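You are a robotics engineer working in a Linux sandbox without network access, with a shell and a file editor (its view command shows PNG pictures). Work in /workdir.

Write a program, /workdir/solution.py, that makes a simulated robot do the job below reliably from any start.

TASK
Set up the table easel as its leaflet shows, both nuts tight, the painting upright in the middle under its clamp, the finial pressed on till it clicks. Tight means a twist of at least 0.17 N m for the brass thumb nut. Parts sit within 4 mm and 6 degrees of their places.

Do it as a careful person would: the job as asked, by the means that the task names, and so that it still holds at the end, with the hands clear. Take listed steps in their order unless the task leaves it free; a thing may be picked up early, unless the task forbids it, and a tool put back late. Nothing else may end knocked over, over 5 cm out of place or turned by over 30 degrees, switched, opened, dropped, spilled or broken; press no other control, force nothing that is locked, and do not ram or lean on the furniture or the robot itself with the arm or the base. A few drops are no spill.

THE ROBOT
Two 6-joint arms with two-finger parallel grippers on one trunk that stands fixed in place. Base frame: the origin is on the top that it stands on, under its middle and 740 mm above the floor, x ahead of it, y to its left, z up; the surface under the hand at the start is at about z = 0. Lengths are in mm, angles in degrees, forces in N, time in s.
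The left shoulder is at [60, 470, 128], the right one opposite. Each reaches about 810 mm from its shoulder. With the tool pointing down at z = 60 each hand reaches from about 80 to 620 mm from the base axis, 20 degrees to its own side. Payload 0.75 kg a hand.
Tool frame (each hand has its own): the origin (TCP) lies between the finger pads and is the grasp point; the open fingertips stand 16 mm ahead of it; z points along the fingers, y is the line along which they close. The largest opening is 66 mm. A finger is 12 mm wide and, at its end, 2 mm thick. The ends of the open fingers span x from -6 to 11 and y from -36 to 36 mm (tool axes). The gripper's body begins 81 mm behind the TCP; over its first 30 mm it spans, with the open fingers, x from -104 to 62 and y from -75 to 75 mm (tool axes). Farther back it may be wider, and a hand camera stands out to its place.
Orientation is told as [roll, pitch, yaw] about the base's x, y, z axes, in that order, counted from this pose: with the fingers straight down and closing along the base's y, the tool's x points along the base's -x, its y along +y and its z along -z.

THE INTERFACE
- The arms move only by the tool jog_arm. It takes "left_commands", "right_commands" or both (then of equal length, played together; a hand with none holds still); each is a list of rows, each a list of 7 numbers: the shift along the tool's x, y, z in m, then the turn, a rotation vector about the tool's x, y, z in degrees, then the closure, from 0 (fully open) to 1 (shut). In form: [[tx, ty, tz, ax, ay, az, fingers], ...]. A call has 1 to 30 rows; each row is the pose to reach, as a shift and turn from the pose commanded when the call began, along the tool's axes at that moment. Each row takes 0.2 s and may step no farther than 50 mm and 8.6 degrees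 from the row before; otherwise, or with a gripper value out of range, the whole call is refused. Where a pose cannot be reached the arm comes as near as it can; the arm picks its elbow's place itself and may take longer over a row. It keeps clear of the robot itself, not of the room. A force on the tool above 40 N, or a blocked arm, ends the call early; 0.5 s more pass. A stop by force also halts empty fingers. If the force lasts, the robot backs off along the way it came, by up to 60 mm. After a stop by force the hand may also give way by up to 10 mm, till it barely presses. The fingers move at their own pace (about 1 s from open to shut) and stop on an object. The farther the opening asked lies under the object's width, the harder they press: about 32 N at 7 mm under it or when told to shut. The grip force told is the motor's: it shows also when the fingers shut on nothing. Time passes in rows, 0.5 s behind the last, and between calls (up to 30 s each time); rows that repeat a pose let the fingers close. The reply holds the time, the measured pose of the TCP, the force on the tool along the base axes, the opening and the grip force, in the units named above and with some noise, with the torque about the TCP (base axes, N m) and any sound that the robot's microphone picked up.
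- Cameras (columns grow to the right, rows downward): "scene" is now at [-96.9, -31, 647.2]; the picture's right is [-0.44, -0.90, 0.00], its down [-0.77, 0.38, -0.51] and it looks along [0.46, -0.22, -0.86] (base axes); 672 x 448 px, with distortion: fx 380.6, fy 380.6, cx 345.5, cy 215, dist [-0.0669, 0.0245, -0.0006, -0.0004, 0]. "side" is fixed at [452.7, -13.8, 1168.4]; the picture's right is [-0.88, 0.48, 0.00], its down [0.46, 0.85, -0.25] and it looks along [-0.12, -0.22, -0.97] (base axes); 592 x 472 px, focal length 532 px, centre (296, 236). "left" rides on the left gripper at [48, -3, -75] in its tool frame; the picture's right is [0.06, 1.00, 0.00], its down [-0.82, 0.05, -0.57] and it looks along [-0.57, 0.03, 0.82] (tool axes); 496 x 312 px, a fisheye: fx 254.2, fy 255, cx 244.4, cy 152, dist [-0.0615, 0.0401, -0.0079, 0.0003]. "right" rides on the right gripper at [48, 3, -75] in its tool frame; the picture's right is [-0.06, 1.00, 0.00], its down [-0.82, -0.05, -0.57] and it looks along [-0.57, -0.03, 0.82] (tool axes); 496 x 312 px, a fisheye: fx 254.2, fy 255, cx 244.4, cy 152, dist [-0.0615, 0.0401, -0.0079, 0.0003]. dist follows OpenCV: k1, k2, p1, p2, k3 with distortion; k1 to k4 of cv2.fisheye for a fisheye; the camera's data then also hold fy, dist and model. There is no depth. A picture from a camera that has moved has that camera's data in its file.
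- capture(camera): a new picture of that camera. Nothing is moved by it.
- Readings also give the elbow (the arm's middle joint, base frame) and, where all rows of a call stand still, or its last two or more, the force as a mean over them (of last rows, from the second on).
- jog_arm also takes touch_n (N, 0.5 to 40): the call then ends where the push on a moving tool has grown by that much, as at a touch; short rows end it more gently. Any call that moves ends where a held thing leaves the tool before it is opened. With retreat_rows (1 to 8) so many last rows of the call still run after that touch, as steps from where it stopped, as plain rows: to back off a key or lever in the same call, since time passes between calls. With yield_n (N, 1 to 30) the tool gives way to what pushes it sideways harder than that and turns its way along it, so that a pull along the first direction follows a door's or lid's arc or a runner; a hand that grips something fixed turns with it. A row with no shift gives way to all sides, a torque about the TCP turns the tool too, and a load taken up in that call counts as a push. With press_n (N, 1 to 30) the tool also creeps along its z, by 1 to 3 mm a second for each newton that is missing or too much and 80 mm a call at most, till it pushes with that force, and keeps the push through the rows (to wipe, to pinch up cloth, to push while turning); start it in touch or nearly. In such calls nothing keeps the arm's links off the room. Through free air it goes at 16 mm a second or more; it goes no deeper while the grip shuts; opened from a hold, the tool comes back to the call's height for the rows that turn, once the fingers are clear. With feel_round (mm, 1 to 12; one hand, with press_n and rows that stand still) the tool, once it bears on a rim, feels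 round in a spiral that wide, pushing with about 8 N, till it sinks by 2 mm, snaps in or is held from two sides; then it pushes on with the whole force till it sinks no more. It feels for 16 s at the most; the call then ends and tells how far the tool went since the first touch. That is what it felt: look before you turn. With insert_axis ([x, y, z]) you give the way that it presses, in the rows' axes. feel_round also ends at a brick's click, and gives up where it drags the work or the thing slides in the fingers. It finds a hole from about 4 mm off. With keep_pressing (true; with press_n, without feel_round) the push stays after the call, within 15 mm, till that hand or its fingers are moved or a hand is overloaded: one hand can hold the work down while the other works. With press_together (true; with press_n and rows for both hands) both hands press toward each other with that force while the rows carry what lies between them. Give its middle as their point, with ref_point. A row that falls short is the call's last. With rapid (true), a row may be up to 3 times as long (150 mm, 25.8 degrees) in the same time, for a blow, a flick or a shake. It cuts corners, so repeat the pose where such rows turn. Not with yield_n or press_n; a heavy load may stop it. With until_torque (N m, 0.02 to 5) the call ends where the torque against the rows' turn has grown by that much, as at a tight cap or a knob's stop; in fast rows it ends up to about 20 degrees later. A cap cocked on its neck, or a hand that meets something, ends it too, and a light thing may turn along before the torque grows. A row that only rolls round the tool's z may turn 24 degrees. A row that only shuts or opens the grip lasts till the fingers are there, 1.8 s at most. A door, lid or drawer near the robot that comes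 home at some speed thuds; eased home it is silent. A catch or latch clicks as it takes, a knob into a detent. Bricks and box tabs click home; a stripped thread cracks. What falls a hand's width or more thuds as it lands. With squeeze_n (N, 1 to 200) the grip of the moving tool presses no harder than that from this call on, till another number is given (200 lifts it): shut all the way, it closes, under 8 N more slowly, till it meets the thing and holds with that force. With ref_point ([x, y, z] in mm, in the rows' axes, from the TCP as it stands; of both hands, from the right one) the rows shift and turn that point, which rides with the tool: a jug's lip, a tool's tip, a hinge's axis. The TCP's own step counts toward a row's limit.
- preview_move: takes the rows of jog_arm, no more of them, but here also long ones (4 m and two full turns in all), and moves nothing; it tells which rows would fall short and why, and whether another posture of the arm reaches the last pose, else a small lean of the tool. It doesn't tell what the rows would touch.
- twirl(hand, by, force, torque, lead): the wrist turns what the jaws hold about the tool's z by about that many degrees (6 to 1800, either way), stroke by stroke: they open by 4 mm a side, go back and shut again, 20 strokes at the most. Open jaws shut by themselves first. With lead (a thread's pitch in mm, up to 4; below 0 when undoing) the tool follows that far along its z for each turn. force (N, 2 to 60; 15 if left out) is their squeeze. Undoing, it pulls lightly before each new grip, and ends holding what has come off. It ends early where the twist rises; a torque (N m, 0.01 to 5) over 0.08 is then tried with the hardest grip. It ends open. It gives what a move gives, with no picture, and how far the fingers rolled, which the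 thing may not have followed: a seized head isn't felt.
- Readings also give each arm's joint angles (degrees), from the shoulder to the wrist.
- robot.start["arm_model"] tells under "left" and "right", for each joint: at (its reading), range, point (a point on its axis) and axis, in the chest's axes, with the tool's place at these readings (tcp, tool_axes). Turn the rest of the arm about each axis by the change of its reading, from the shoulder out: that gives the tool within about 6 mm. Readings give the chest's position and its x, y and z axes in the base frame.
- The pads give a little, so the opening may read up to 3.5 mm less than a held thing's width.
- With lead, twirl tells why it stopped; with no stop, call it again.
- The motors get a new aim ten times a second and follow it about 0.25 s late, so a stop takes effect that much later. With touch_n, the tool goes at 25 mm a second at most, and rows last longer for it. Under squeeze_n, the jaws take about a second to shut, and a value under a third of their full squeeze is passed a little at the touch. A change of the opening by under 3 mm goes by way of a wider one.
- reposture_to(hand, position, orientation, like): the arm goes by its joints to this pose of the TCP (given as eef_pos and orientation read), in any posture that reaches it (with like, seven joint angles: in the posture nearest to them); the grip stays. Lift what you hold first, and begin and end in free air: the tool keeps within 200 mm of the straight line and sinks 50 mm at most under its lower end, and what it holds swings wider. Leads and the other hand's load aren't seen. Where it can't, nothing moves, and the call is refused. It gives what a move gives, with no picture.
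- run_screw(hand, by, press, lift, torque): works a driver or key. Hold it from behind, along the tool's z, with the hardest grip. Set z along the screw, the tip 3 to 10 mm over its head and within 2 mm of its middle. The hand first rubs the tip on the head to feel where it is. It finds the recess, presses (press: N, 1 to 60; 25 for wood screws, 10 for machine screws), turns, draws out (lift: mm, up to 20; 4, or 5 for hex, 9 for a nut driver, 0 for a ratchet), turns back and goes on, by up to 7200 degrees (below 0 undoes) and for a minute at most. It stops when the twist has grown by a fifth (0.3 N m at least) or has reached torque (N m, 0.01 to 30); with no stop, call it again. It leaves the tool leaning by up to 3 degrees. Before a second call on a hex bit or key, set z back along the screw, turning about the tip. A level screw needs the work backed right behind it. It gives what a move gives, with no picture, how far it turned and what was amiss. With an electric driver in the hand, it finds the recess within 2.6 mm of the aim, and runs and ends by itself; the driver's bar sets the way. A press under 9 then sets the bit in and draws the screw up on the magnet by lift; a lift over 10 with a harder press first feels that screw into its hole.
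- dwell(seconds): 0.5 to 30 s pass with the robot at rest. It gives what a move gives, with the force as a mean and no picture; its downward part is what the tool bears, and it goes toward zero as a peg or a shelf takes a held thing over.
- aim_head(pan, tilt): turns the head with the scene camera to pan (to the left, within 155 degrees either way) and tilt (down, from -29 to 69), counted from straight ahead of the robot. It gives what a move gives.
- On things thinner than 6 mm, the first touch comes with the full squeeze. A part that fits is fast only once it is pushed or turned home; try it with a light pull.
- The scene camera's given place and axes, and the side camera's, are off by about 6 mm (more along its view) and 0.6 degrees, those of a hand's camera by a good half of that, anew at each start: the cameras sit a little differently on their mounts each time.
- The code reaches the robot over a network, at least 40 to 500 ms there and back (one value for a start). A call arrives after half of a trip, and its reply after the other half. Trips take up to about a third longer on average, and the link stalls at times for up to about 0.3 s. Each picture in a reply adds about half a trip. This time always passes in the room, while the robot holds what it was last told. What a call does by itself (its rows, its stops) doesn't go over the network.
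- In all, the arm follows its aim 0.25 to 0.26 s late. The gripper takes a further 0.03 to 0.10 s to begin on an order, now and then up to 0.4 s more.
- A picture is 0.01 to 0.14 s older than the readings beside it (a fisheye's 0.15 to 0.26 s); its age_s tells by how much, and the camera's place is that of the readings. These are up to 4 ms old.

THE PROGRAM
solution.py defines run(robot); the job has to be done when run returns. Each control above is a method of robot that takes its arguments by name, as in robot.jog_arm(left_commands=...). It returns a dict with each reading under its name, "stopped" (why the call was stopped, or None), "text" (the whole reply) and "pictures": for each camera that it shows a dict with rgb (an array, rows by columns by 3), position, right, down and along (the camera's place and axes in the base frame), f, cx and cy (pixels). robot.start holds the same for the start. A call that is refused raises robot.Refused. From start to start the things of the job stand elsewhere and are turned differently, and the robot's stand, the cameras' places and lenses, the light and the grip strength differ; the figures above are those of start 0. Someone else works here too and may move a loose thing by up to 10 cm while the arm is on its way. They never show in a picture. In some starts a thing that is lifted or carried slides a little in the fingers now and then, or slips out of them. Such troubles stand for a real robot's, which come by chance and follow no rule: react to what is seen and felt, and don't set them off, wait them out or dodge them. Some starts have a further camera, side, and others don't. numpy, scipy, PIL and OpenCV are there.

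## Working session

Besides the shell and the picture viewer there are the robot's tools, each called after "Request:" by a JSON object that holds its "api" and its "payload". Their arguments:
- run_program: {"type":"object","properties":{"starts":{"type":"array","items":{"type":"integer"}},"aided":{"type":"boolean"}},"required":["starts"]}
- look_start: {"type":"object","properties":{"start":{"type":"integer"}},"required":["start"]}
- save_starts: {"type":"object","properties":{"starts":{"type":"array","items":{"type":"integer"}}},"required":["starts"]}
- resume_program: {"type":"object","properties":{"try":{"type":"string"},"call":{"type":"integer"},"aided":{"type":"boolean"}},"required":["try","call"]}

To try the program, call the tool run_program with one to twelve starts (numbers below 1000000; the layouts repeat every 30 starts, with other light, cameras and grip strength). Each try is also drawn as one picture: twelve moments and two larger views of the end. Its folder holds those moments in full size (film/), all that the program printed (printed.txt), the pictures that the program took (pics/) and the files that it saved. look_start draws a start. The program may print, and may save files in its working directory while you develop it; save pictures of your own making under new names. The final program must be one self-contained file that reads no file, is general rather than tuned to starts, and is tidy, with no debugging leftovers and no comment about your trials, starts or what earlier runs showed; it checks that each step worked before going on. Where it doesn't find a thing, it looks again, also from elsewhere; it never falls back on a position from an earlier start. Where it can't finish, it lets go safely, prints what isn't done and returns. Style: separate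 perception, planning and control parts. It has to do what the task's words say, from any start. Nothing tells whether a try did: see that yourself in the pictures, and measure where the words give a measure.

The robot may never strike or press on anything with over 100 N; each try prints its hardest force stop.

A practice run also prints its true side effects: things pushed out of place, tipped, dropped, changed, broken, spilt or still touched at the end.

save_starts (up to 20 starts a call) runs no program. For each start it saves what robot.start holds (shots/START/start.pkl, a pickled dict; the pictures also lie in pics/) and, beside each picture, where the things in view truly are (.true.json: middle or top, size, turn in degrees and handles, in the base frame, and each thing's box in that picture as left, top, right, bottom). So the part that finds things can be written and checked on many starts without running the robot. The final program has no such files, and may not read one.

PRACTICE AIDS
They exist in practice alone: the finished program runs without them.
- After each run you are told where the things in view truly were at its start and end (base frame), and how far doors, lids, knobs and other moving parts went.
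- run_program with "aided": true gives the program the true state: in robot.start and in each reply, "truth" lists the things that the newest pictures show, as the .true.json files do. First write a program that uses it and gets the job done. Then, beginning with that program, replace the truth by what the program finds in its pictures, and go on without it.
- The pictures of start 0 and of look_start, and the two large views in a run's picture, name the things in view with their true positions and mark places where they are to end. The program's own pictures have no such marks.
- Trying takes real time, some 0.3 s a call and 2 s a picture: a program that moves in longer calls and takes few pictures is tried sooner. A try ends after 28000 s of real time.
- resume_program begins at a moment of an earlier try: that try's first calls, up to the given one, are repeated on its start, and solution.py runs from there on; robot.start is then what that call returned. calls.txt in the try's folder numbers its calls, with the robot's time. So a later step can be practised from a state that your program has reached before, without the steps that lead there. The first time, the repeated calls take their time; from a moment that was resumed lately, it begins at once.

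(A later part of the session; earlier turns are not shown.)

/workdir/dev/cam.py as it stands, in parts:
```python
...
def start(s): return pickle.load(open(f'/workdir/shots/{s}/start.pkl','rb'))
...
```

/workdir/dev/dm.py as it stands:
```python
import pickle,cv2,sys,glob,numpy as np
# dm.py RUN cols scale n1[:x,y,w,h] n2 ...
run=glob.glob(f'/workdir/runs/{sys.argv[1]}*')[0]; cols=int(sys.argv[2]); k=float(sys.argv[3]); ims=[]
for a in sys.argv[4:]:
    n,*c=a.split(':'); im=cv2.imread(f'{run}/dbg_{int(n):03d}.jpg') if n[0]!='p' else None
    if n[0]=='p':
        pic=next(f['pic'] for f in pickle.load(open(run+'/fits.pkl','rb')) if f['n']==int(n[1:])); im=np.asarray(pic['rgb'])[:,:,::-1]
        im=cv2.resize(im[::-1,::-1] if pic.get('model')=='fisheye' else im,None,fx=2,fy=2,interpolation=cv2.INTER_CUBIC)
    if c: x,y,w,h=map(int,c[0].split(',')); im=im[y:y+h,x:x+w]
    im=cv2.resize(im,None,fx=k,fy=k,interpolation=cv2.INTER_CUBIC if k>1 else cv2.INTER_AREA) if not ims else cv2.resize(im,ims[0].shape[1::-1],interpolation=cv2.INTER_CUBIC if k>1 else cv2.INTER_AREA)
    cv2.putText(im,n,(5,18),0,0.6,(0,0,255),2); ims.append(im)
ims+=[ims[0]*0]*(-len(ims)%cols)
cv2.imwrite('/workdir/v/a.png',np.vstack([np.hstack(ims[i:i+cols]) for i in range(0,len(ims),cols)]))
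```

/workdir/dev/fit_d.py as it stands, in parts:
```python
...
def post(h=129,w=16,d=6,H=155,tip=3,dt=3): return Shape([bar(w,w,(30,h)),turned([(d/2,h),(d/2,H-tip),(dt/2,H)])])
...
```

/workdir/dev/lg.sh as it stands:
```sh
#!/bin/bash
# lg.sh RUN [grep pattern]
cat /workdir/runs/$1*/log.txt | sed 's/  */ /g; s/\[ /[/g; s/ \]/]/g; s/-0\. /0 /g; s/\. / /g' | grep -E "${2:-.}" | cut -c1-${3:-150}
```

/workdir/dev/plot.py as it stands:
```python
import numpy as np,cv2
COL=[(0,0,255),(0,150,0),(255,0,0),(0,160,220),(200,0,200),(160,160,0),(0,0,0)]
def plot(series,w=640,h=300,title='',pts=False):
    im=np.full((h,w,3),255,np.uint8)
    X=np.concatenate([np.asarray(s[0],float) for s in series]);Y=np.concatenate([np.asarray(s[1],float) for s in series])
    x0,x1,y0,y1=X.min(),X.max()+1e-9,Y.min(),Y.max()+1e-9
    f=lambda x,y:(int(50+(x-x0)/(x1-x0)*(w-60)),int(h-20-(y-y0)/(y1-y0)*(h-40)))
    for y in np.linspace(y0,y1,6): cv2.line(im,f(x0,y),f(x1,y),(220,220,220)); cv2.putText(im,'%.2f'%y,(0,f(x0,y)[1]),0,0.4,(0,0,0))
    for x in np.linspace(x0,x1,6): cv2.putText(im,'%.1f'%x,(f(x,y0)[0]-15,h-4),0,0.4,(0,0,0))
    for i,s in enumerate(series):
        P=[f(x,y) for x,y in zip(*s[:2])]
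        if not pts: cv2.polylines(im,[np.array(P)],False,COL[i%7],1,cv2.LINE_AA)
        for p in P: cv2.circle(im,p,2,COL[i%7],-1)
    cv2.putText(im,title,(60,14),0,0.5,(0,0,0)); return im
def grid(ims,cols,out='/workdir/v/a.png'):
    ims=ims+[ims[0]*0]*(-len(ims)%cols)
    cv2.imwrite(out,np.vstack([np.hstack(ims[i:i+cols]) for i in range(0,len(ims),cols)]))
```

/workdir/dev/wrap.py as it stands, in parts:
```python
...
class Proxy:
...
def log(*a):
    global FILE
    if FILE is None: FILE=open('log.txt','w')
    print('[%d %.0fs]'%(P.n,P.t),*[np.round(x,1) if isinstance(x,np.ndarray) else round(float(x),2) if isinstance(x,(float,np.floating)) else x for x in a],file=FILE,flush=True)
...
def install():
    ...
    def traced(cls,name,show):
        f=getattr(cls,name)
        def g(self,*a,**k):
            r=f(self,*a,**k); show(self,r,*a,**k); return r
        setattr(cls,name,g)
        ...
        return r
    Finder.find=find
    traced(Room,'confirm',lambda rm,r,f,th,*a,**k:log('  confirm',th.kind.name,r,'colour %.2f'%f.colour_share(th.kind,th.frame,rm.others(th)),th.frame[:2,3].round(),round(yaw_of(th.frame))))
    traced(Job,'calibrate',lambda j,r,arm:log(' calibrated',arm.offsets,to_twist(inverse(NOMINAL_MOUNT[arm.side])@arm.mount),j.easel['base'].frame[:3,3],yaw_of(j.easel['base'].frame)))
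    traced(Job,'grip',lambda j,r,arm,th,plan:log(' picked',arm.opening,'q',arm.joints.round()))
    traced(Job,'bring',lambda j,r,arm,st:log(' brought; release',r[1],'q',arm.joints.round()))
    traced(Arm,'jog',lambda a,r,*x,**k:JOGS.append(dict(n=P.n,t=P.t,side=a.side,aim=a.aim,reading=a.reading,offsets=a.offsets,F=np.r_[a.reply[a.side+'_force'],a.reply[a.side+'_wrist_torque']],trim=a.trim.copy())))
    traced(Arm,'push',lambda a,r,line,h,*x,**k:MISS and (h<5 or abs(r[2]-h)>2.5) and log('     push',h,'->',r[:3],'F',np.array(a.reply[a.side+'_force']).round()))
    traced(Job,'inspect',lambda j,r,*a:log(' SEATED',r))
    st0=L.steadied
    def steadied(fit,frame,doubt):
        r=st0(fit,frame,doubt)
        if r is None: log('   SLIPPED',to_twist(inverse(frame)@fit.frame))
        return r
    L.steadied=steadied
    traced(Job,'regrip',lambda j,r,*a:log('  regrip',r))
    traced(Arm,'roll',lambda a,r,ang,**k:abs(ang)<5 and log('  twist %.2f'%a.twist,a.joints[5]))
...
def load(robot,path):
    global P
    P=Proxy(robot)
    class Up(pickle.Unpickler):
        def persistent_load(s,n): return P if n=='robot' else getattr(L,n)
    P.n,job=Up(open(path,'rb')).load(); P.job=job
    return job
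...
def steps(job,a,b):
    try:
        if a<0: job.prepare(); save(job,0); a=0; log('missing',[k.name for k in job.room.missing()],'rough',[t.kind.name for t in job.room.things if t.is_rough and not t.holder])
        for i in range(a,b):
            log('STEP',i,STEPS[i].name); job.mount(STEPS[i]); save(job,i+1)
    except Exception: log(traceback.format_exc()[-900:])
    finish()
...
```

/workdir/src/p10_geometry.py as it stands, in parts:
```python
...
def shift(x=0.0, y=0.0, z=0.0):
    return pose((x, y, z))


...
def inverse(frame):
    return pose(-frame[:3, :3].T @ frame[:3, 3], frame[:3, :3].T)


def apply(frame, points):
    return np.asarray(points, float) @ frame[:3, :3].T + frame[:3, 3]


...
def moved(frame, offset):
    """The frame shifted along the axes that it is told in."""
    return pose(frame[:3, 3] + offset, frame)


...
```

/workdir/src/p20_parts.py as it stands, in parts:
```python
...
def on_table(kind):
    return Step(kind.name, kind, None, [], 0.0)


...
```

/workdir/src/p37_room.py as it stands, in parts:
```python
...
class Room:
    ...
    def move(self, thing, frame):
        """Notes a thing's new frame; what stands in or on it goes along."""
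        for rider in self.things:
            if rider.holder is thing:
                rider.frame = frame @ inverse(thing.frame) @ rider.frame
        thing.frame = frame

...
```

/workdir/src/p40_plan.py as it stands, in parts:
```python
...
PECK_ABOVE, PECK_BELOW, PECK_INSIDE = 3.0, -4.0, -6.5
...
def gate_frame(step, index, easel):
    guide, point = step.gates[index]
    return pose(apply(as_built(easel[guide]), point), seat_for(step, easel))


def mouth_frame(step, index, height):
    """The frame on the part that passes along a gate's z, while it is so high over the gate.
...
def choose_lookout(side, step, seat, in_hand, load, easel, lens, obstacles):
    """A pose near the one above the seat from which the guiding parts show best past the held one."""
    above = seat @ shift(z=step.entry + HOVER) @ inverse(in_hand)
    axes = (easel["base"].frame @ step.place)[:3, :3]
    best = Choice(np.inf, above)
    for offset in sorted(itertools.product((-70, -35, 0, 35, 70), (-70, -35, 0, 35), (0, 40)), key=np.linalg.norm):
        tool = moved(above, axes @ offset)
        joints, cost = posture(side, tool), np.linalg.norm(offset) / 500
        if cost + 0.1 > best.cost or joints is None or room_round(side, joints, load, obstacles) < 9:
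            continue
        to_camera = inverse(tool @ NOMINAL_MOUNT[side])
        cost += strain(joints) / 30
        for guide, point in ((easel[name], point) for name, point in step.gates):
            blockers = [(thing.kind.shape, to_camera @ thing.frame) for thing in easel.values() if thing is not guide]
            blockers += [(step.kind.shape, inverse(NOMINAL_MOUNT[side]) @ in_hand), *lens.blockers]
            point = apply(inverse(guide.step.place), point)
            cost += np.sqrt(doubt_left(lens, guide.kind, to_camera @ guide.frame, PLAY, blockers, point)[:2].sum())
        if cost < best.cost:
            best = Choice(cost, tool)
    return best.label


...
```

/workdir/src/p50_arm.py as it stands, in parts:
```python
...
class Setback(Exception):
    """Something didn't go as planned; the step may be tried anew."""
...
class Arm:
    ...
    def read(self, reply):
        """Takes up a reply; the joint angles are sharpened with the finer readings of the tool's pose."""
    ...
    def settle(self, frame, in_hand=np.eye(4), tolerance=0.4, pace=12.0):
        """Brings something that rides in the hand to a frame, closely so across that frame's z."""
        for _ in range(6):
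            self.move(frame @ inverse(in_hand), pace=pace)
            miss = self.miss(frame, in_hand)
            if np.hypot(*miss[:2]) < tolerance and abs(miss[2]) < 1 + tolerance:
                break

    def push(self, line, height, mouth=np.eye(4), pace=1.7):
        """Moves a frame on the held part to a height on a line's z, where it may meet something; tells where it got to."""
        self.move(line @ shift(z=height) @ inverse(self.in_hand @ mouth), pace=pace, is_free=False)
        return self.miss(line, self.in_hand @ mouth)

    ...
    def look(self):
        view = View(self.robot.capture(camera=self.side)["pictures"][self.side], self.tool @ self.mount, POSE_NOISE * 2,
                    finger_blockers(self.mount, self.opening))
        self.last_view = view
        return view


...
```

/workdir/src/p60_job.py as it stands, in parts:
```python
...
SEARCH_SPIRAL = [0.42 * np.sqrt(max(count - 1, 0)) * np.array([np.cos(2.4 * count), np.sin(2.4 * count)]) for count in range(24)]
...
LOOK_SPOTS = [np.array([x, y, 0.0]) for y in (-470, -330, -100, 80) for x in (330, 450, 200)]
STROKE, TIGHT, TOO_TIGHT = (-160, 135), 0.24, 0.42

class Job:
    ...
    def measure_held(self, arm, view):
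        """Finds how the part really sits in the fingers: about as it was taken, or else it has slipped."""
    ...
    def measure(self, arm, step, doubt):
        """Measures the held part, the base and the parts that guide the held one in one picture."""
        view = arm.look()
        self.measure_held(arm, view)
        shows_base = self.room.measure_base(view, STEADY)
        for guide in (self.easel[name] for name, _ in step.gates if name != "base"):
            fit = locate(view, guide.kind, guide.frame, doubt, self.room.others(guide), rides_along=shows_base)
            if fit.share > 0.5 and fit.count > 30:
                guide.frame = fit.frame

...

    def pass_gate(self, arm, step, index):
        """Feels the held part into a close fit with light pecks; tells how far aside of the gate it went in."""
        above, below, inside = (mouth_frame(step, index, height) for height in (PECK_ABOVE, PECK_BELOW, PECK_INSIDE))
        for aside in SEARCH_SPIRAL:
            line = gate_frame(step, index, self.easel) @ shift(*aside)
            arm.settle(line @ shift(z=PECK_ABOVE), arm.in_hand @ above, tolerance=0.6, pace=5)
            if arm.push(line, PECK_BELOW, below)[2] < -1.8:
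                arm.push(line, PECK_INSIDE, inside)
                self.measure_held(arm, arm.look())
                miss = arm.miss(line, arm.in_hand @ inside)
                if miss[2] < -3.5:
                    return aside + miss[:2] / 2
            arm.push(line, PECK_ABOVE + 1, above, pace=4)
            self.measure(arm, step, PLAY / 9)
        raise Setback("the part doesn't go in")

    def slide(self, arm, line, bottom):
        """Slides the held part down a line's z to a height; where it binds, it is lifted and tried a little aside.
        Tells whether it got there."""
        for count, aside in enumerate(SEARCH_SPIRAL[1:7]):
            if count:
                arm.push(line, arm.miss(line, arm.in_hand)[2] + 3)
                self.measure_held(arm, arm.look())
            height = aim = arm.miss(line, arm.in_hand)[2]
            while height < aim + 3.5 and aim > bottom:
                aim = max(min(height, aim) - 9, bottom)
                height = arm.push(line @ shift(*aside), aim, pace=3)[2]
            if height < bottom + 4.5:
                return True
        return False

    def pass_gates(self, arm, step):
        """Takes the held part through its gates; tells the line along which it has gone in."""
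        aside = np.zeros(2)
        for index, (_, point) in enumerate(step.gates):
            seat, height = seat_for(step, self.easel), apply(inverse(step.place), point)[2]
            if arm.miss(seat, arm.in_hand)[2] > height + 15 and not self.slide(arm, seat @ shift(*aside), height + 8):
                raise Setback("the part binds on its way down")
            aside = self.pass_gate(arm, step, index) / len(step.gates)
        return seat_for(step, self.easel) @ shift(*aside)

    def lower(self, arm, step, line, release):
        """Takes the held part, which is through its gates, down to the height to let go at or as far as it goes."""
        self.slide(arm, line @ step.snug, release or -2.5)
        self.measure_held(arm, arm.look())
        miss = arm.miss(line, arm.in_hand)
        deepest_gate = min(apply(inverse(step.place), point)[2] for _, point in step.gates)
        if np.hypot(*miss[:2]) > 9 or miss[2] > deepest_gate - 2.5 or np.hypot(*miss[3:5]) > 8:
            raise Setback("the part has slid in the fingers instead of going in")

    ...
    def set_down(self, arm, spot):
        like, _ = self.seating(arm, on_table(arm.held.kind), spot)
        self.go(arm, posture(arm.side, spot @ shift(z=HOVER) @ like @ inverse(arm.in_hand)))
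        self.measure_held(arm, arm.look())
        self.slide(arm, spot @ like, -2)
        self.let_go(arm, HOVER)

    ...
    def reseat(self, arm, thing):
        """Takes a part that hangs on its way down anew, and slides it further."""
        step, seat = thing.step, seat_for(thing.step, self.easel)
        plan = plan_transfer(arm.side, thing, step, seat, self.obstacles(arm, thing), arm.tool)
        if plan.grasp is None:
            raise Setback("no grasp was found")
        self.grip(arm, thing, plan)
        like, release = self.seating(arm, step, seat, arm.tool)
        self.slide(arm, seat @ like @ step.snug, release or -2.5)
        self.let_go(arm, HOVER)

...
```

View /workdir/v/a.png

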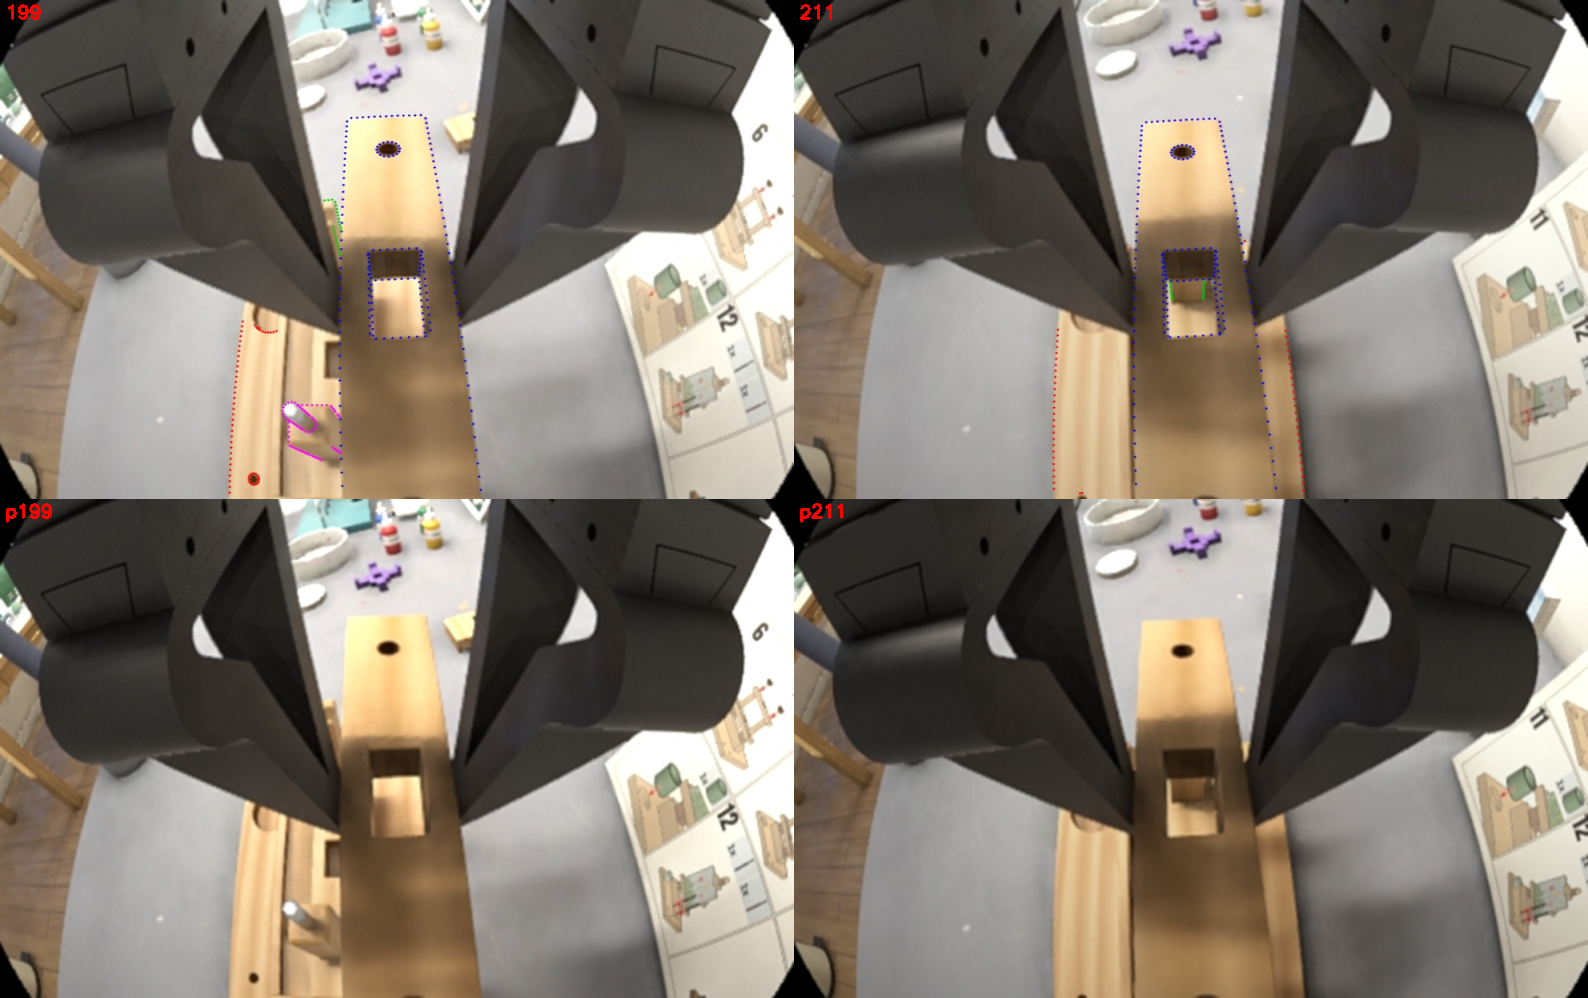

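```bash
cd /workdir && python3 - <<'EOF'
import re
p='src/p60_job.py'; s=open(p).read()
old=s[s.index("    def pass_gate(self"):s.index("    def slide(self")]
new='''    def peck(self, arm, step, index, line):
        """Pushes the held part lightly at a gate; tells how far aside of the line it went in, None if it didn't."""
        below, inside = (mouth_frame(step, index, height) for height in (PECK_BELOW, PECK_INSIDE))
        if arm.push(line, PECK_BELOW, below)[2] > -1.8:
            return None
        arm.push(line, PECK_INSIDE, inside)
        self.measure_held(arm, arm.look())
        miss = arm.miss(line, arm.in_hand @ inside)
        return miss[:2] if miss[2] < -3.5 else None

    def rub(self, arm, step, index, line):
        """Draws the held part to and fro over the top of a post, which follows it only as far as its play goes."""
        base = self.easel["base"].frame
        upright = (apply(base, step.gates[index][1]) - line[:3, 3]) @ base[:3, 0]
        pressed = line @ shift(z=PECK_BELOW) @ inverse(arm.in_hand @ mouth_frame(step, index, PECK_BELOW))
        arm.move(*(moved(pressed, way * base[:3, 0]) for way in (upright + RUB, upright - RUB, 0)), pace=2.5, is_free=False)

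    def pass_gate(self, arm, step, index):
        """Feels the held part into a close fit; tells how far aside of the gate it went in."""
        above = mouth_frame(step, index, PECK_ABOVE)
        for aside in SEARCH_SPIRAL:
            line = gate_frame(step, index, self.easel) @ shift(*aside)
            arm.settle(line @ shift(z=PECK_ABOVE), arm.in_hand @ above, tolerance=0.6, pace=5)
            miss = self.peck(arm, step, index, line)
            if miss is None and self.easel[step.gates[index][0]].kind is POST:
                self.rub(arm, step, index, line)
                miss = self.peck(arm, step, index, line)
            if miss is not None:
                return aside + miss / 2
            arm.push(line, PECK_ABOVE + 1, above, pace=4)
            self.measure(arm, step, PLAY / 9)
        raise Setback("the part doesn't go in")

'''
s=s.replace(old,new)
s=s.replace("if fit.share > 0.5 and fit.count > 30:\n                guide.frame","if fit.share > 0.6 and fit.count > 12:\n                guide.frame")
s=s.replace("STROKE, TIGHT, TOO_TIGHT = (-160, 135), 0.24, 0.42","RUB, STROKE, TIGHT, TOO_TIGHT = 5.0, (-160, 135), 0.24, 0.42")
open(p,'w').write(s)
p='src/p40_plan.py'; s=open(p).read()
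s=s.replace("itertools.product((-70, -35, 0, 35, 70), (-70, -35, 0, 35), (0, 40))","itertools.product((-70, -35, 0, 35, 70), (-70, -45, -22, 0, 22, 45), (0, 40))")
open(p,'w').write(s)
p='dev/wrap.py'; s=open(p).read()
s=s.replace("    traced(Job,'inspect'","    traced(Job,'rub',lambda j,r,arm,st,i,line:log('     rub ->',arm.miss(line,arm.in_hand@mouth_frame(st,i,PECK_BELOW))[:3]))\n    traced(Job,'inspect'")
open(p,'w').write(s)
EOF
cat > dev/mkm.sh <<'EOF'
#!/bin/bash
# mkm.sh FROM TO RUN... : dev solution resuming from the checkpoint whose arm reading matches robot.start
F=$1; T=$2; shift 2
cat > /workdir/solution.py <<EOT
import sys; sys.path.insert(0,'/workdir/dev')
import wrap as W
from lib import *
def run(robot):
    W.install(); job=W.load_matching(robot,"$*".split()); W.steps(job,job.next,job.next+$T-$F)
EOT
for r in "$@"; do echo $r $(grep "checkpoint $F\$" /workdir/runs/$r/log.txt); done
EOF
chmod +x dev/mkm.sh
cat >> dev/wrap.py <<'EOF'
def load_matching(robot,runs):
    import glob
    best=None
    for r in runs:
        for f in glob.glob(f'/workdir/runs/{r}/ck_*.pkl'):
            job=load(robot,f); d=sum(np.abs(np.array(a.reply[a.side+'_eef_pos'])-robot.start[a.side+'_eef_pos']).sum() for a in job.arms.values())
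            if best is None or d<best[0]: best=(d,f)
    job=load(robot,best[1]); job.next=int(best[1].split('ck_')[1][:-4]); log('loaded',*best); return job
EOF
dev/mkm.sh 5 6 035_start102 035_start105 035_start108 035_start111
```

```text
035_start102 [186 362s] == checkpoint 5
035_start105 [188 330s] == checkpoint 5
035_start108 [181 353s] == checkpoint 5
035_start111 [180 337s] == checkpoint 5
```

Request:
{"api": "resume_program", "payload": {"try": "035_start102", "call": 186}}

```text
start 102: the program ran to its end; ended at 448 s after 54 calls; force stops 0; side effects: none; picture: runs/036_start102/film.png
truly, at the start (base frame, mm): easel base middle [294.0, -222.0, 28.0], turned -93.0 degrees; easel post middle [309.0, -401.0, 84.0], turned -90.0 degrees; square collar middle [394.0, -73.0, 11.0], turned -86.0 degrees; easel post middle [364.0, -401.0, 84.0], turned -90.0 degrees; square collar middle [508.0, -103.0, 11.0], turned -96.0 degrees; canvas ledge middle [144.0, 6.0, 8.0], turned -68.0 degrees; head rail middle [263.0, 0.0, 7.0], turned -123.0 degrees; easel mast middle [419.0, -401.0, 106.0], turned -90.0 degrees; tulip painting middle [575.0, -71.0, 83.0], turned -101.0 degrees; canvas clamp middle [453.0, 38.0, 10.0], turned -80.0 degrees; water dipper middle [401.0, -478.0, 19.0], turned -104.0 degrees; short round brush middle [214.0, -401.0, 70.0], turned -90.0 degrees; short round brush middle [259.0, -401.0, 70.0], turned -90.0 degrees; brass thumb nut middle [148.0, -364.0, 7.0], turned 34.0 degrees; brass thumb nut middle [218.0, -474.0, 7.0], turned 34.0 degrees; wooden finial middle [324.0, -465.0, 11.0], turned 6.0 degrees
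truly, at the end (base frame, mm): easel base middle [294.0, -222.0, 28.0], turned -93.0 degrees; easel post middle [324.0, -274.0, 105.0], turned -93.0 degrees; square collar middle [316.0, -273.0, 63.0], turned 177.0 degrees; easel post middle [329.0, -173.0, 105.0], turned -3.0 degrees; square collar middle [321.0, -173.0, 63.0], turned -93.0 degrees; canvas ledge middle [312.0, -223.0, 83.0], turned -93.0 degrees; head rail middle [338.0, -224.0, 162.0], turned -93.0 degrees; easel mast middle [419.0, -401.0, 106.0], turned -90.0 degrees; tulip painting middle [575.0, -71.0, 83.0], turned -101.0 degrees; canvas clamp middle [453.0, 38.0, 10.0], turned -80.0 degrees; water dipper middle [401.0, -478.0, 19.0], turned -104.0 degrees; short round brush middle [214.0, -401.0, 70.0], turned -90.0 degrees; short round brush middle [259.0, -401.0, 70.0], turned -90.0 degrees; brass thumb nut middle [148.0, -364.0, 7.0], turned 34.0 degrees; brass thumb nut middle [218.0, -474.0, 7.0], turned 34.0 degrees; wooden finial middle [324.0, -465.0, 11.0], turned 6.0 degrees
cpu 15
```

Request:
{"api": "resume_program", "payload": {"try": "035_start108", "call": 181}}

```text
start 108: the program ran to its end; ended at 474 s after 83 calls; force stops 0; side effects: none; picture: runs/037_start108/film.png
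truly, at the start (base frame, mm): easel base middle [329.0, -213.0, 28.0], turned -92.0 degrees; easel post middle [302.0, -410.0, 84.0], turned -89.0 degrees; square collar middle [465.0, -83.0, 11.0], turned -66.0 degrees; easel post middle [357.0, -409.0, 84.0], turned -89.0 degrees; square collar middle [416.0, 20.0, 11.0], turned -62.0 degrees; canvas ledge middle [188.0, 0.0, 8.0], turned -99.0 degrees; head rail middle [287.0, 3.0, 7.0], turned -88.0 degrees; easel mast middle [412.0, -408.0, 106.0], turned -89.0 degrees; tulip painting middle [566.0, -22.0, 83.0], turned -61.0 degrees; canvas clamp middle [437.0, 107.0, 10.0], turned -55.0 degrees; water dipper middle [387.0, -545.0, 19.0], turned -119.0 degrees; short round brush middle [207.0, -411.0, 70.0], turned -89.0 degrees; short round brush middle [252.0, -410.0, 70.0], turned -89.0 degrees; brass thumb nut middle [189.0, -489.0, 7.0], turned -15.0 degrees; brass thumb nut middle [235.0, -506.0, 7.0], turned 25.0 degrees; wooden finial middle [435.0, -481.0, 11.0], turned -23.0 degrees
truly, at the end (base frame, mm): easel base middle [329.0, -213.0, 28.0], turned -92.0 degrees; easel post middle [360.0, -265.0, 105.0], turned -92.0 degrees; square collar middle [356.0, -164.0, 63.0], turned -92.0 degrees; easel post middle [364.0, -165.0, 105.0], turned -92.0 degrees; square collar middle [353.0, -264.0, 63.0], turned -92.0 degrees; canvas ledge middle [347.0, -214.0, 83.0], turned -92.0 degrees; head rail middle [373.0, -215.0, 162.0], turned -92.0 degrees; easel mast middle [412.0, -408.0, 106.0], turned -89.0 degrees; tulip painting middle [566.0, -22.0, 83.0], turned -61.0 degrees; canvas clamp middle [437.0, 107.0, 10.0], turned -55.0 degrees; water dipper middle [387.0, -545.0, 19.0], turned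 -119.0 degrees; short round brush middle [207.0, -411.0, 70.0], turned -89.0 degrees; short round brush middle [252.0, -410.0, 70.0], turned -89.0 degrees; brass thumb nut middle [189.0, -489.0, 7.0], turned -15.0 degrees; brass thumb nut middle [235.0, -506.0, 7.0], turned 25.0 degrees; wooden finial middle [435.0, -481.0, 11.0], turned -23.0 degrees
cpu 15
```

```bash
cd /workdir && dev/lg.sh 036 'fit post|push -|rub|SLIP|SEAT|Setback' 110; echo; dev/lg.sh 037 'fit post|push -|rub|SLIP|SEAT|Setback' 110
```

```text
[198 382s] fit post 0.00/0 [0 0 0 0 0 0.]
[198 382s] fit post 0.82/105 [0 -0.2 0 -0.1 0 -0.6]
[202 391s] push -4.0 -> [-0.9 -0.6 -3.1] F [-2 -1 -2.]
[203 392s] push -6.5 -> [0.4 -1.2 -5.8] F [1 0 1.]
[206 397s] push -4.0 -> [-0.8 0.1 -4.6] F [4 2 1.]
[207 399s] push -6.5 -> [-0.7 0.1 -6.5] F [1 1 0.]
[229 428s] SEATED 13.94
[236 441s] push -2.5 -> [0.1 -0.4 0.1] F [5 3 4.]
[240 448s] SEATED 0.21

[194 370s] fit post 0.00/0 [0 0 0 0 0 0.]
[194 370s] fit post 0.89/39 [0 0.1 0 -0.4 -0.4 -0.1]
[197 378s] push -4.0 -> [1.2 -0.9 0.8] F [0 0 2.]
[198 381s] rub -> [-0.6 -0.8 -3.9]
[199 382s] push -4.0 -> [0.2 -0.5 -4.] F [-2 -1 -1.]
[200 384s] push -6.5 -> [0.8 -0.4 -5.5] F [0 0 0.]
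[206 391s] push -4.0 -> [-1.9 0.9 1.1] F [2 0 4.]
[207 394s] rub -> [-0.8 -0.5 -3.7]
[208 395s] push -4.0 -> [0.1 0.5 -3.6] F [-3 -2 -3.]
[209 397s] push -6.5 -> [-0.9 0.4 -5.3] F [2 1 -0.]
[212 399s] fit post 0.80/24 [0 0.4 0 -0.1 0 0.]
[212 399s] fit post 0.00/0 [0 0 0 0 0 0.]
[214 404s] push -4.0 -> [-0.7 0.3 -3.7] F [3 3 -0.]
[215 405s] push -6.5 -> [-0.8 0.4 -6.1] F [2 2 -1.]
[237 434s] SEATED 14.2
[260 466s] push -2.5 -> [0.7 -0.6 0.7] F [4 3 7.]
[264 473s] SEATED -0.32
```

```bash
cd /workdir && dev/lg.sh 036 . 110 | sed -n '/^\[207/,/SEATED/p'; dev/lg.sh 037 . 110 | sed -n '/^\[215/,/SEATED -/p' | grep -v fit
```

```text
[207 399s] push -6.5 -> [-0.7 0.1 -6.5] F [1 1 0.]
[208 399s] fit head rail 0.81/145 [-0.1 0 0.2 -0.1 0.1 -0.]
[209 401s] push 9.99 -> [1 0 13.7] F [4 3 10.]
[211 402s] fit head rail 0.82/147 [-0.2 0 0.3 0 0.7 -0.]
[212 405s] push 8.04 -> [0.4 0 14.] F [4 2 9.]
[214 407s] fit head rail 0.83/150 [-0.2 -0.1 0.1 -0.4 0.9 0.]
[215 409s] push 7.86 -> [-1 0.4 13.8] F [3 2 6.]
[217 410s] fit head rail 0.86/155 [-0.2 0 0.2 0 0.8 0.1]
[218 412s] push 8.43 -> [-0.5 0.7 13.7] F [2 2 5.]
[220 414s] fit head rail 0.84/151 [0 0 0.1 -0.2 0.6 0.1]
[221 416s] push 8.39 -> [0.5 -0.2 13.2] F [3 1 12.]
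[223 418s] fit head rail 0.82/152 [-0.3 0 0.4 -0.2 0.4 -0.1]
[224 420s] push 7.61 -> [-0.1 0.3 13.5] F [4 2 8.]
[225 420s] fit head rail 0.84/154 [-0.3 -0.1 0.4 -0.4 0.7 -0.]
[229 428s] fit base 0.82/254 [0.4 0.3 -0.3 0 0 -0.]
[229 428s] fit head rail 0.76/191 [0.2 0.1 13.9 -0.8 0.1 -0.9]
[229 428s] SEATED 13.94
[215 405s] push -6.5 -> [-0.8 0.4 -6.1] F [2 2 -1.]
[217 407s] push 10.37 -> [-0.6 -0.1 14.3] F [5 3 6.]
[220 411s] push 8.05 -> [0 -0.1 13.8] F [1 1 3.]
[223 415s] push 7.91 -> [-0.2 0.3 14.4] F [4 2 10.]
[226 418s] push 7.37 -> [-0.2 0.1 14.4] F [6 3 10.]
[229 422s] push 7.55 -> [-0.5 0.2 14.3] F [2 1 5.]
[232 426s] push 7.41 -> [-0.3 0.7 14.5] F [5 3 8.]
[237 434s] SEATED 14.2
[239 438s] confirm head rail True colour 0.94 [372 -210.] 88
[243 444s] picked 25.6 q [37 15 78 5 94 -50.]
[244 446s] push 5.76 -> [-1.2 0 14.7] F [5 1 14.]
[247 450s] push 8.93 -> [0 0.5 14.3] F [5 3 8.]
[250 454s] push 9.54 -> [-0.6 0.1 14.5] F [4 2 8.]
[253 457s] push 9.88 -> [0.2 0.4 14.2] F [4 3 4.]
[256 461s] push 7.35 -> [-0.3 0.5 12.6] F [1 0 1.]
[260 466s] push -2.5 -> [0.7 -0.6 0.7] F [4 3 7.]
[264 473s] SEATED -0.32
```

```bash
cd /workdir && for s in 101 102 104 106 107 111; do echo $s; dev/lg.sh 035_start$s | awk '/STEP 5/,/STEP 6/' | grep -E 'push|SEATED' | tail -5 | cut -c1-80; done; grep -h "SEATED" runs/03[0-5]*/log.txt | awk '{print $4}' | sort -n | tail -12 | tr '\n' ' '
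```

```text
101
[213 368s] push 6.43 -> [0.8 0.6 14.4] F [1 0 7.]
[216 372s] push 7.1 -> [-0.6 1.2 12.1] F [2 1 2.]
[219 375s] push 4.74 -> [-0.7 0.1 3.2] F [-2 -1 0.]
[220 376s] push -2.5 -> [0.9 0.1 0.5] F [3 1 8.]
[225 384s] SEATED 0.39
102
[310 564s] push 7.27 -> [2.3 -1.4 14.] F [2 1 10.]
[313 567s] push 9.25 -> [-0.2 -0.2 11.8] F [3 1 0.]
[314 569s] push 0.25 -> [0.1 -0.2 0.2] F [0 0 2.]
[315 570s] push -2.5 -> [1.5 -0.7 0.] F [0 0 4.]
[320 579s] SEATED 0.02
104
[277 488s] push 6.99 -> [-1 1 14.3] F [3 2 7.]
[280 492s] push 7.05 -> [-1.2 0 14.8] F [4 5 9.]
[284 497s] push -1.76 -> [0 -0.8 0.8] F [5 3 12.]
[285 498s] push -2.5 -> [-1 0.7 0.9] F [3 2 5.]
[290 505s] SEATED 1.26
106
[227 438s] push -4.0 -> [0.5 -0.3 -2.5] F [4 3 0.]
[228 439s] push -6.5 -> [-0.5 0.9 -5.6] F [3 2 1.]
[231 443s] push 1.91 -> [-0.8 -0.1 1.4] F [0 1 -0.]
[232 445s] push -2.5 -> [1.4 -0.6 0.6] F [2 1 9.]
[237 454s] SEATED 0.3
107
[269 487s] push -6.5 -> [0.4 1.2 -4.5] F [3 3 0.]
[272 491s] push 3.33 -> [-0.1 1 7.] F [0 1 2.]
[275 495s] push 0.88 -> [0.7 0.6 4.2] F [4 4 1.]
[276 496s] push -2.5 -> [-0.1 -0.1 0.5] F [0 0 6.]
[281 504s] SEATED -0.22
111
[311 545s] push 10.09 -> [2 0 14.1] F [1 0 7.]
[314 549s] push 9.19 -> [0.7 0.2 11.7] F [1 0 5.]
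[315 550s] push 0.19 -> [1.7 0.3 3.7] F [0 0 3.]
[318 554s] push -2.5 -> [1.1 -0.7 0.1] F [0 1 4.]
[323 562s] SEATED 0.5
0.77 0.78 0.79 0.79 0.92 1.24 1.26 1.33 1.58 2.92 3.09 3.41 
```

```bash
cd /workdir && python3 dev/dm.py 035_start102 3 2.0 p199:300,440,200,160 p191:380,120,300,300 199:300,440,200,160; ls runs/036_start102/ | head -30
```

```text
calls.txt
ck_6.pkl
dbg_188.jpg
dbg_191.jpg
dbg_198.jpg
dbg_204.jpg
dbg_208.jpg
dbg_211.jpg
dbg_214.jpg
dbg_217.jpg
dbg_220.jpg
dbg_223.jpg
dbg_225.jpg
dbg_229.jpg
dbg_231.jpg
dbg_240.jpg
film
film.png
fits.pkl
jogs.pkl
log.txt
looks.pkl
pics
printed.txt
solution.py
```

View /workdir/v/a.png

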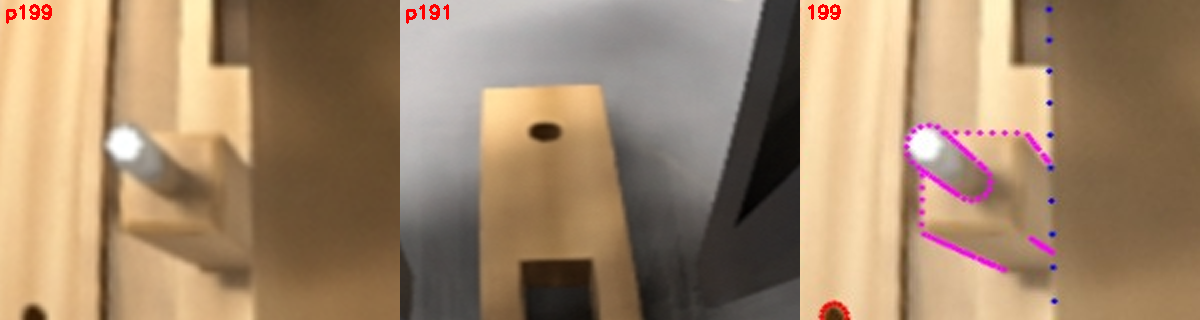

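```bash
cd /workdir && python3 - <<'EOF'
p='src/p60_job.py'; s=open(p).read()
old=s[s.index("    def rub(self"):s.index("    def pass_gates(self")]
new='''    def rub(self, arm, step, pressed):
        """From a pose of the tool in which the held part bears on a post, draws it to and fro in a zigzag: the post
        follows only as far as its play goes. Tells whether the step has such a post."""
        if not any(self.easel[name].kind is POST for name, _ in step.gates):
            return False
        base = self.easel["base"].frame
        upright = step.place[0, 3] - (inverse(base) @ pressed @ arm.in_hand)[0, 3]
        ways = np.interp(np.arange(1, 19), (0, 5, 14, 18), (0, upright + RUB, upright - RUB, 0))
        arm.move(*(moved(pressed, base[:3, :3] @ BEAM[:3, :3] @ (way, (-1) ** (count // 2), 0)) for count, way in enumerate(ways)),
                 pressed, pace=5, is_free=False)
        return True

    def pass_gate(self, arm, step, index):
        """Feels the held part into a close fit; tells how far aside of the gate it went in."""
        above, below = (mouth_frame(step, index, height) for height in (PECK_ABOVE, PECK_BELOW))
        for aside in SEARCH_SPIRAL:
            line = gate_frame(step, index, self.easel) @ shift(*aside)
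            arm.settle(line @ shift(z=PECK_ABOVE), arm.in_hand @ above, tolerance=0.6, pace=5)
            miss = self.peck(arm, step, index, line)
            if miss is None and self.rub(arm, step, line @ shift(z=PECK_BELOW) @ inverse(arm.in_hand @ below)):
                miss = self.peck(arm, step, index, line)
            if miss is not None:
                return aside + miss / 2
            arm.push(line, PECK_ABOVE + 1, above, pace=4)
            self.measure(arm, step, PLAY / 9)
        raise Setback("the part doesn't go in")

    def slide(self, arm, step, line, bottom):
        """Slides the held part down a line's z to a height; where it binds, it is rubbed on, or else lifted and tried
        a little aside. Tells whether it got there."""
        for count, aside in enumerate(SEARCH_SPIRAL[1:7]):
            if count:
                arm.push(line, arm.miss(line, arm.in_hand)[2] + 3)
                self.measure_held(arm, arm.look())
            height = aim = arm.miss(line, arm.in_hand)[2]
            while height < aim + 3.5 and aim > bottom:
                aim = max(min(height, aim) - 9, bottom)
                height = arm.push(line @ shift(*aside), aim, pace=3)[2]
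                if height > max(aim + 3.5, bottom + 4.5):
                    aim = height - 4.5
                    if self.rub(arm, step, line @ shift(*aside, aim) @ inverse(arm.in_hand)):
                        height = arm.miss(line, arm.in_hand)[2]
            if height < bottom + 4.5:
                return True
        return False

'''
s=s.replace(old,new)
s=s.replace("self.slide(arm, seat @ shift(*aside), height + 8)","self.slide(arm, step, seat @ shift(*aside), height + 8)")
s=s.replace("self.slide(arm, line @ step.snug,","self.slide(arm, step, line @ step.snug,")
s=s.replace("self.slide(arm, spot @ like, -2)","self.slide(arm, on_table(arm.held.kind), spot @ like, -2)")
s=s.replace("self.slide(arm, seat @ like @ step.snug,","self.slide(arm, step, seat @ like @ step.snug,")
open(p,'w').write(s)
p='dev/wrap.py'; s=open(p).read()
import re
s=re.sub(r"    traced\(Job,'rub'.*\n","    traced(Job,'rub',lambda j,r,arm,st,pr:r and log('     rub ->',arm.miss(pr@arm.in_hand,arm.in_hand)[:3],'F',np.array(arm.reply[arm.side+'_force']).round()))\n",s)
open(p,'w').write(s)
EOF
```

```text
(no output)
```

Request:
{"api": "resume_program", "payload": {"try": "035_start102", "call": 186}}

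```text
start 102: the program ran to its end; ended at 423 s after 34 calls; force stops 0; side effects: none; picture: runs/038_start102/film.png
truly, at the start (base frame, mm): easel base middle [294.0, -222.0, 28.0], turned -93.0 degrees; easel post middle [309.0, -401.0, 84.0], turned -90.0 degrees; square collar middle [394.0, -73.0, 11.0], turned -86.0 degrees; easel post middle [364.0, -401.0, 84.0], turned -90.0 degrees; square collar middle [508.0, -103.0, 11.0], turned -96.0 degrees; canvas ledge middle [144.0, 6.0, 8.0], turned -68.0 degrees; head rail middle [263.0, 0.0, 7.0], turned -123.0 degrees; easel mast middle [419.0, -401.0, 106.0], turned -90.0 degrees; tulip painting middle [575.0, -71.0, 83.0], turned -101.0 degrees; canvas clamp middle [453.0, 38.0, 10.0], turned -80.0 degrees; water dipper middle [401.0, -478.0, 19.0], turned -104.0 degrees; short round brush middle [214.0, -401.0, 70.0], turned -90.0 degrees; short round brush middle [259.0, -401.0, 70.0], turned -90.0 degrees; brass thumb nut middle [148.0, -364.0, 7.0], turned 34.0 degrees; brass thumb nut middle [218.0, -474.0, 7.0], turned 34.0 degrees; wooden finial middle [324.0, -465.0, 11.0], turned 6.0 degrees
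truly, at the end (base frame, mm): easel base middle [294.0, -222.0, 28.0], turned -93.0 degrees; easel post middle [324.0, -274.0, 105.0], turned -93.0 degrees; easel post middle [329.0, -174.0, 105.0], turned -3.0 degrees; canvas ledge middle [311.0, -223.0, 83.0], turned -93.0 degrees; head rail middle [338.0, -224.0, 162.0], turned -93.0 degrees; easel mast middle [419.0, -401.0, 106.0], turned -90.0 degrees; tulip painting middle [575.0, -71.0, 83.0], turned -101.0 degrees; canvas clamp middle [453.0, 38.0, 10.0], turned -80.0 degrees; water dipper middle [401.0, -478.0, 19.0], turned -104.0 degrees; short round brush middle [214.0, -401.0, 70.0], turned -90.0 degrees; short round brush middle [259.0, -401.0, 70.0], turned -90.0 degrees; brass thumb nut middle [148.0, -364.0, 7.0], turned 34.0 degrees; brass thumb nut middle [218.0, -474.0, 7.0], turned 34.0 degrees; wooden finial middle [324.0, -465.0, 11.0], turned 6.0 degrees; peg block middle [319.0, -401.0, 14.0], turned -90.0 degrees; blue dropper bottle middle [383.0, 350.0, 36.0], turned -90.0 degrees
cpu 9
```

Request:
{"api": "resume_program", "payload": {"try": "035_start108", "call": 181}}

```text
start 108: the program ran to its end; ended at 440 s after 51 calls; force stops 0; side effects: none; picture: runs/039_start108/film.png
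truly, at the start (base frame, mm): easel base middle [329.0, -213.0, 28.0], turned -92.0 degrees; easel post middle [302.0, -410.0, 84.0], turned -89.0 degrees; square collar middle [465.0, -83.0, 11.0], turned -66.0 degrees; easel post middle [357.0, -409.0, 84.0], turned -89.0 degrees; square collar middle [416.0, 20.0, 11.0], turned -62.0 degrees; canvas ledge middle [188.0, 0.0, 8.0], turned -99.0 degrees; head rail middle [287.0, 3.0, 7.0], turned -88.0 degrees; easel mast middle [412.0, -408.0, 106.0], turned -89.0 degrees; tulip painting middle [566.0, -22.0, 83.0], turned -61.0 degrees; canvas clamp middle [437.0, 107.0, 10.0], turned -55.0 degrees; water dipper middle [387.0, -545.0, 19.0], turned -119.0 degrees; short round brush middle [207.0, -411.0, 70.0], turned -89.0 degrees; short round brush middle [252.0, -410.0, 70.0], turned -89.0 degrees; brass thumb nut middle [189.0, -489.0, 7.0], turned -15.0 degrees; brass thumb nut middle [235.0, -506.0, 7.0], turned 25.0 degrees; wooden finial middle [435.0, -481.0, 11.0], turned -23.0 degrees
truly, at the end (base frame, mm): easel base middle [329.0, -213.0, 28.0], turned -92.0 degrees; easel post middle [360.0, -264.0, 105.0], turned -92.0 degrees; easel post middle [364.0, -164.0, 105.0], turned -92.0 degrees; canvas ledge middle [347.0, -214.0, 83.0], turned -92.0 degrees; head rail middle [373.0, -215.0, 162.0], turned -92.0 degrees; easel mast middle [412.0, -408.0, 106.0], turned -89.0 degrees; tulip painting middle [566.0, -22.0, 83.0], turned -61.0 degrees; canvas clamp middle [437.0, 107.0, 10.0], turned -55.0 degrees; water dipper middle [387.0, -545.0, 19.0], turned -119.0 degrees; short round brush middle [207.0, -411.0, 70.0], turned -89.0 degrees; short round brush middle [252.0, -410.0, 70.0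], turned -89.0 degrees; brass thumb nut middle [189.0, -489.0, 7.0], turned -15.0 degrees; brass thumb nut middle [235.0, -506.0, 7.0], turned 25.0 degrees; wooden finial middle [435.0, -481.0, 11.0], turned -23.0 degrees; peg block middle [312.0, -409.0, 14.0], turned -89.0 degrees; blue dropper bottle middle [383.0, 350.0, 36.0], turned -90.0 degrees
cpu 12
```

```bash
cd /workdir && for r in 038 039; do dev/lg.sh $r 'push |rub|SLIP|SEAT|Setback' 110; echo; done
```

```text
[201 389s] push -4.0 -> [0.1 0 -1.7] F [-2 -3 -2.]
[202 394s] rub -> [-0.6 -0.9 -1.7] F [4 4 -0.]
[203 395s] push -4.0 -> [0.4 -1 -4.] F [2 1 0.]
[204 397s] push -6.5 -> [0.9 -0.5 -5.4] F [-1 -2 -3.]
[209 404s] push -4.0 -> [-0.4 -1.1 -4.9] F [2 2 0.]
[210 406s] push -6.5 -> [-1 -1.1 -8.5] F [2 2 -0.]
[212 408s] push 7.65 -> [-0.9 0.3 13.7] F [3 2 8.]
[213 413s] rub -> [0 -0.3 -2.] F [4 3 0.]
[214 414s] push -1.87 -> [0.4 0.3 0.1] F [3 3 4.]
[215 415s] push -2.5 -> [0.2 0.8 -0.5] F [0 0 3.]
[220 423s] SEATED -0.3

[198 380s] push -4.0 -> [1.6 -1.1 -0.5] F [1 1 5.]
[199 385s] rub -> [-1.3 0.2 1.] F [0 0 -2.]
[200 386s] push -4.0 -> [0.2 -0.1 -2.9] F [0 0 -0.]
[201 388s] push -6.5 -> [0.4 0.1 -3.] F [-4 -3 -2.]
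[203 390s] push 4.0 -> [0 0.5 4.5] F [1 2 -1.]
[207 396s] push -4.0 -> [0.7 -0.8 -3.5] F [-2 -3 -2.]
[208 397s] push -6.5 -> [0.9 -0.8 -5.9] F [-2 -1 -0.]
[212 403s] push -4.0 -> [-0.7 0.8 0.7] F [4 4 6.]
[213 408s] rub -> [-0.7 0.2 1.5] F [2 0 -1.]
[214 409s] push -4.0 -> [0.2 -0.4 -3.5] F [-1 -2 -2.]
[215 411s] push -6.5 -> [-0.6 0.3 -6.1] F [1 1 -1.]
[217 413s] push 4.0 -> [-0.2 0.5 5.6] F [-4 -4 -2.]
[221 419s] push -4.0 -> [0 -0.3 -4.6] F [2 2 -1.]
[222 420s] push -6.5 -> [-0.1 -0.4 -7.2] F [4 3 2.]
[224 423s] push 9.16 -> [-1.7 1 14.3] F [1 0 4.]
[225 428s] rub -> [0.2 0.7 -1.] F [4 3 0.]
[226 429s] push -0.27 -> [-0.2 0.1 0.2] F [0 0 3.]
[227 430s] push -2.5 -> [0 -0.4 -0.1] F [2 1 10.]
[232 439s] SEATED -0.02
```

```bash
cd /workdir && for s in 101 102 112 107; do echo $s; dev/lg.sh 035_start$s 'work|confirm|fit (nut|collar|painting)' 110 | tail -4; done
```

```text
101
 File "/workdir/src/p60_job.py", line 156, in fetch
 File "/workdir/dev/wrap.py", line 47, in g
 File "/workdir/src/p60_job.py", line 169, in grip
 File "/workdir/src/p60_job.py", line 140, in sight
102
 File "/workdir/dev/wrap.py", line 107, in steps
 File "/workdir/src/p60_job.py", line 367, in mount
 File "/workdir/src/p60_job.py", line 149, in fetch
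 File "/workdir/src/p60_job.py", line 140, in sight
112
 File "/workdir/dev/wrap.py", line 107, in steps
 File "/workdir/src/p60_job.py", line 367, in mount
 File "/workdir/src/p60_job.py", line 149, in fetch
 File "/workdir/src/p60_job.py", line 140, in sight
107
 File "/workdir/dev/wrap.py", line 107, in steps
 File "/workdir/src/p60_job.py", line 367, in mount
 File "/workdir/src/p60_job.py", line 149, in fetch
 File "/workdir/src/p60_job.py", line 140, in sight
```

```bash
cd /workdir && sed -i 's/grep -E "${2:-.}"/grep -v "^ File" | grep -E "${2:-.}"/' dev/lg.sh; for s in 101 102 112 107; do echo $s; dev/lg.sh 035_start$s '\] +(work|confirm|fit (nut|collar|painting))' 110 | tail -4; done
```

```text
101
[308 519s] fit nut 0.85/64 [1 -0.7 -0.3 0 0 0.]
[308 519s] confirm nut True colour 0.98 [205 -484.] 0
[311 523s] fit nut 0.00/0 [-0.2 -0.1 0 0 0 -0.]
[311 523s] confirm nut False colour 0.00 [205 -484.] 0
102
[440 781s] fit nut 0.80/67 [-0.2 -0.3 0.4 -0.4 0 0.]
[440 781s] work [218.2 -473.7 -0.1] right cost 4.71 tilt 40.0 w 23.5 relay
[442 790s] fit nut 0.85/70 [-0.4 0 -0.2 0 0 0.]
[442 790s] confirm nut False colour 0.03 [218 -474.] 0
112
[114 241s] fit collar 0.75/77 [0 -0.1 0 1 0.1 -0.2]
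[114 241s] work [480.1 -98.9 -0.] right cost 7.26 tilt 15.0 w 26 
[117 251s] fit collar 0.78/107 [-1.2 0.4 0 0 0 1.9]
[117 251s] confirm collar False colour 0.25 [480 -99.] 29
107
[497 842s] confirm mast True colour 0.90 [327 -351.] -87
[566 945s] work [451.4 81 8.1] left cost 3.47 tilt 54.0 w 14 
[581 984s] fit painting 0.75/160 [11 9.5 0.2 -0.3 -0.1 -0.2]
[581 984s] confirm painting False colour 0.31 [451 81.] -102
```

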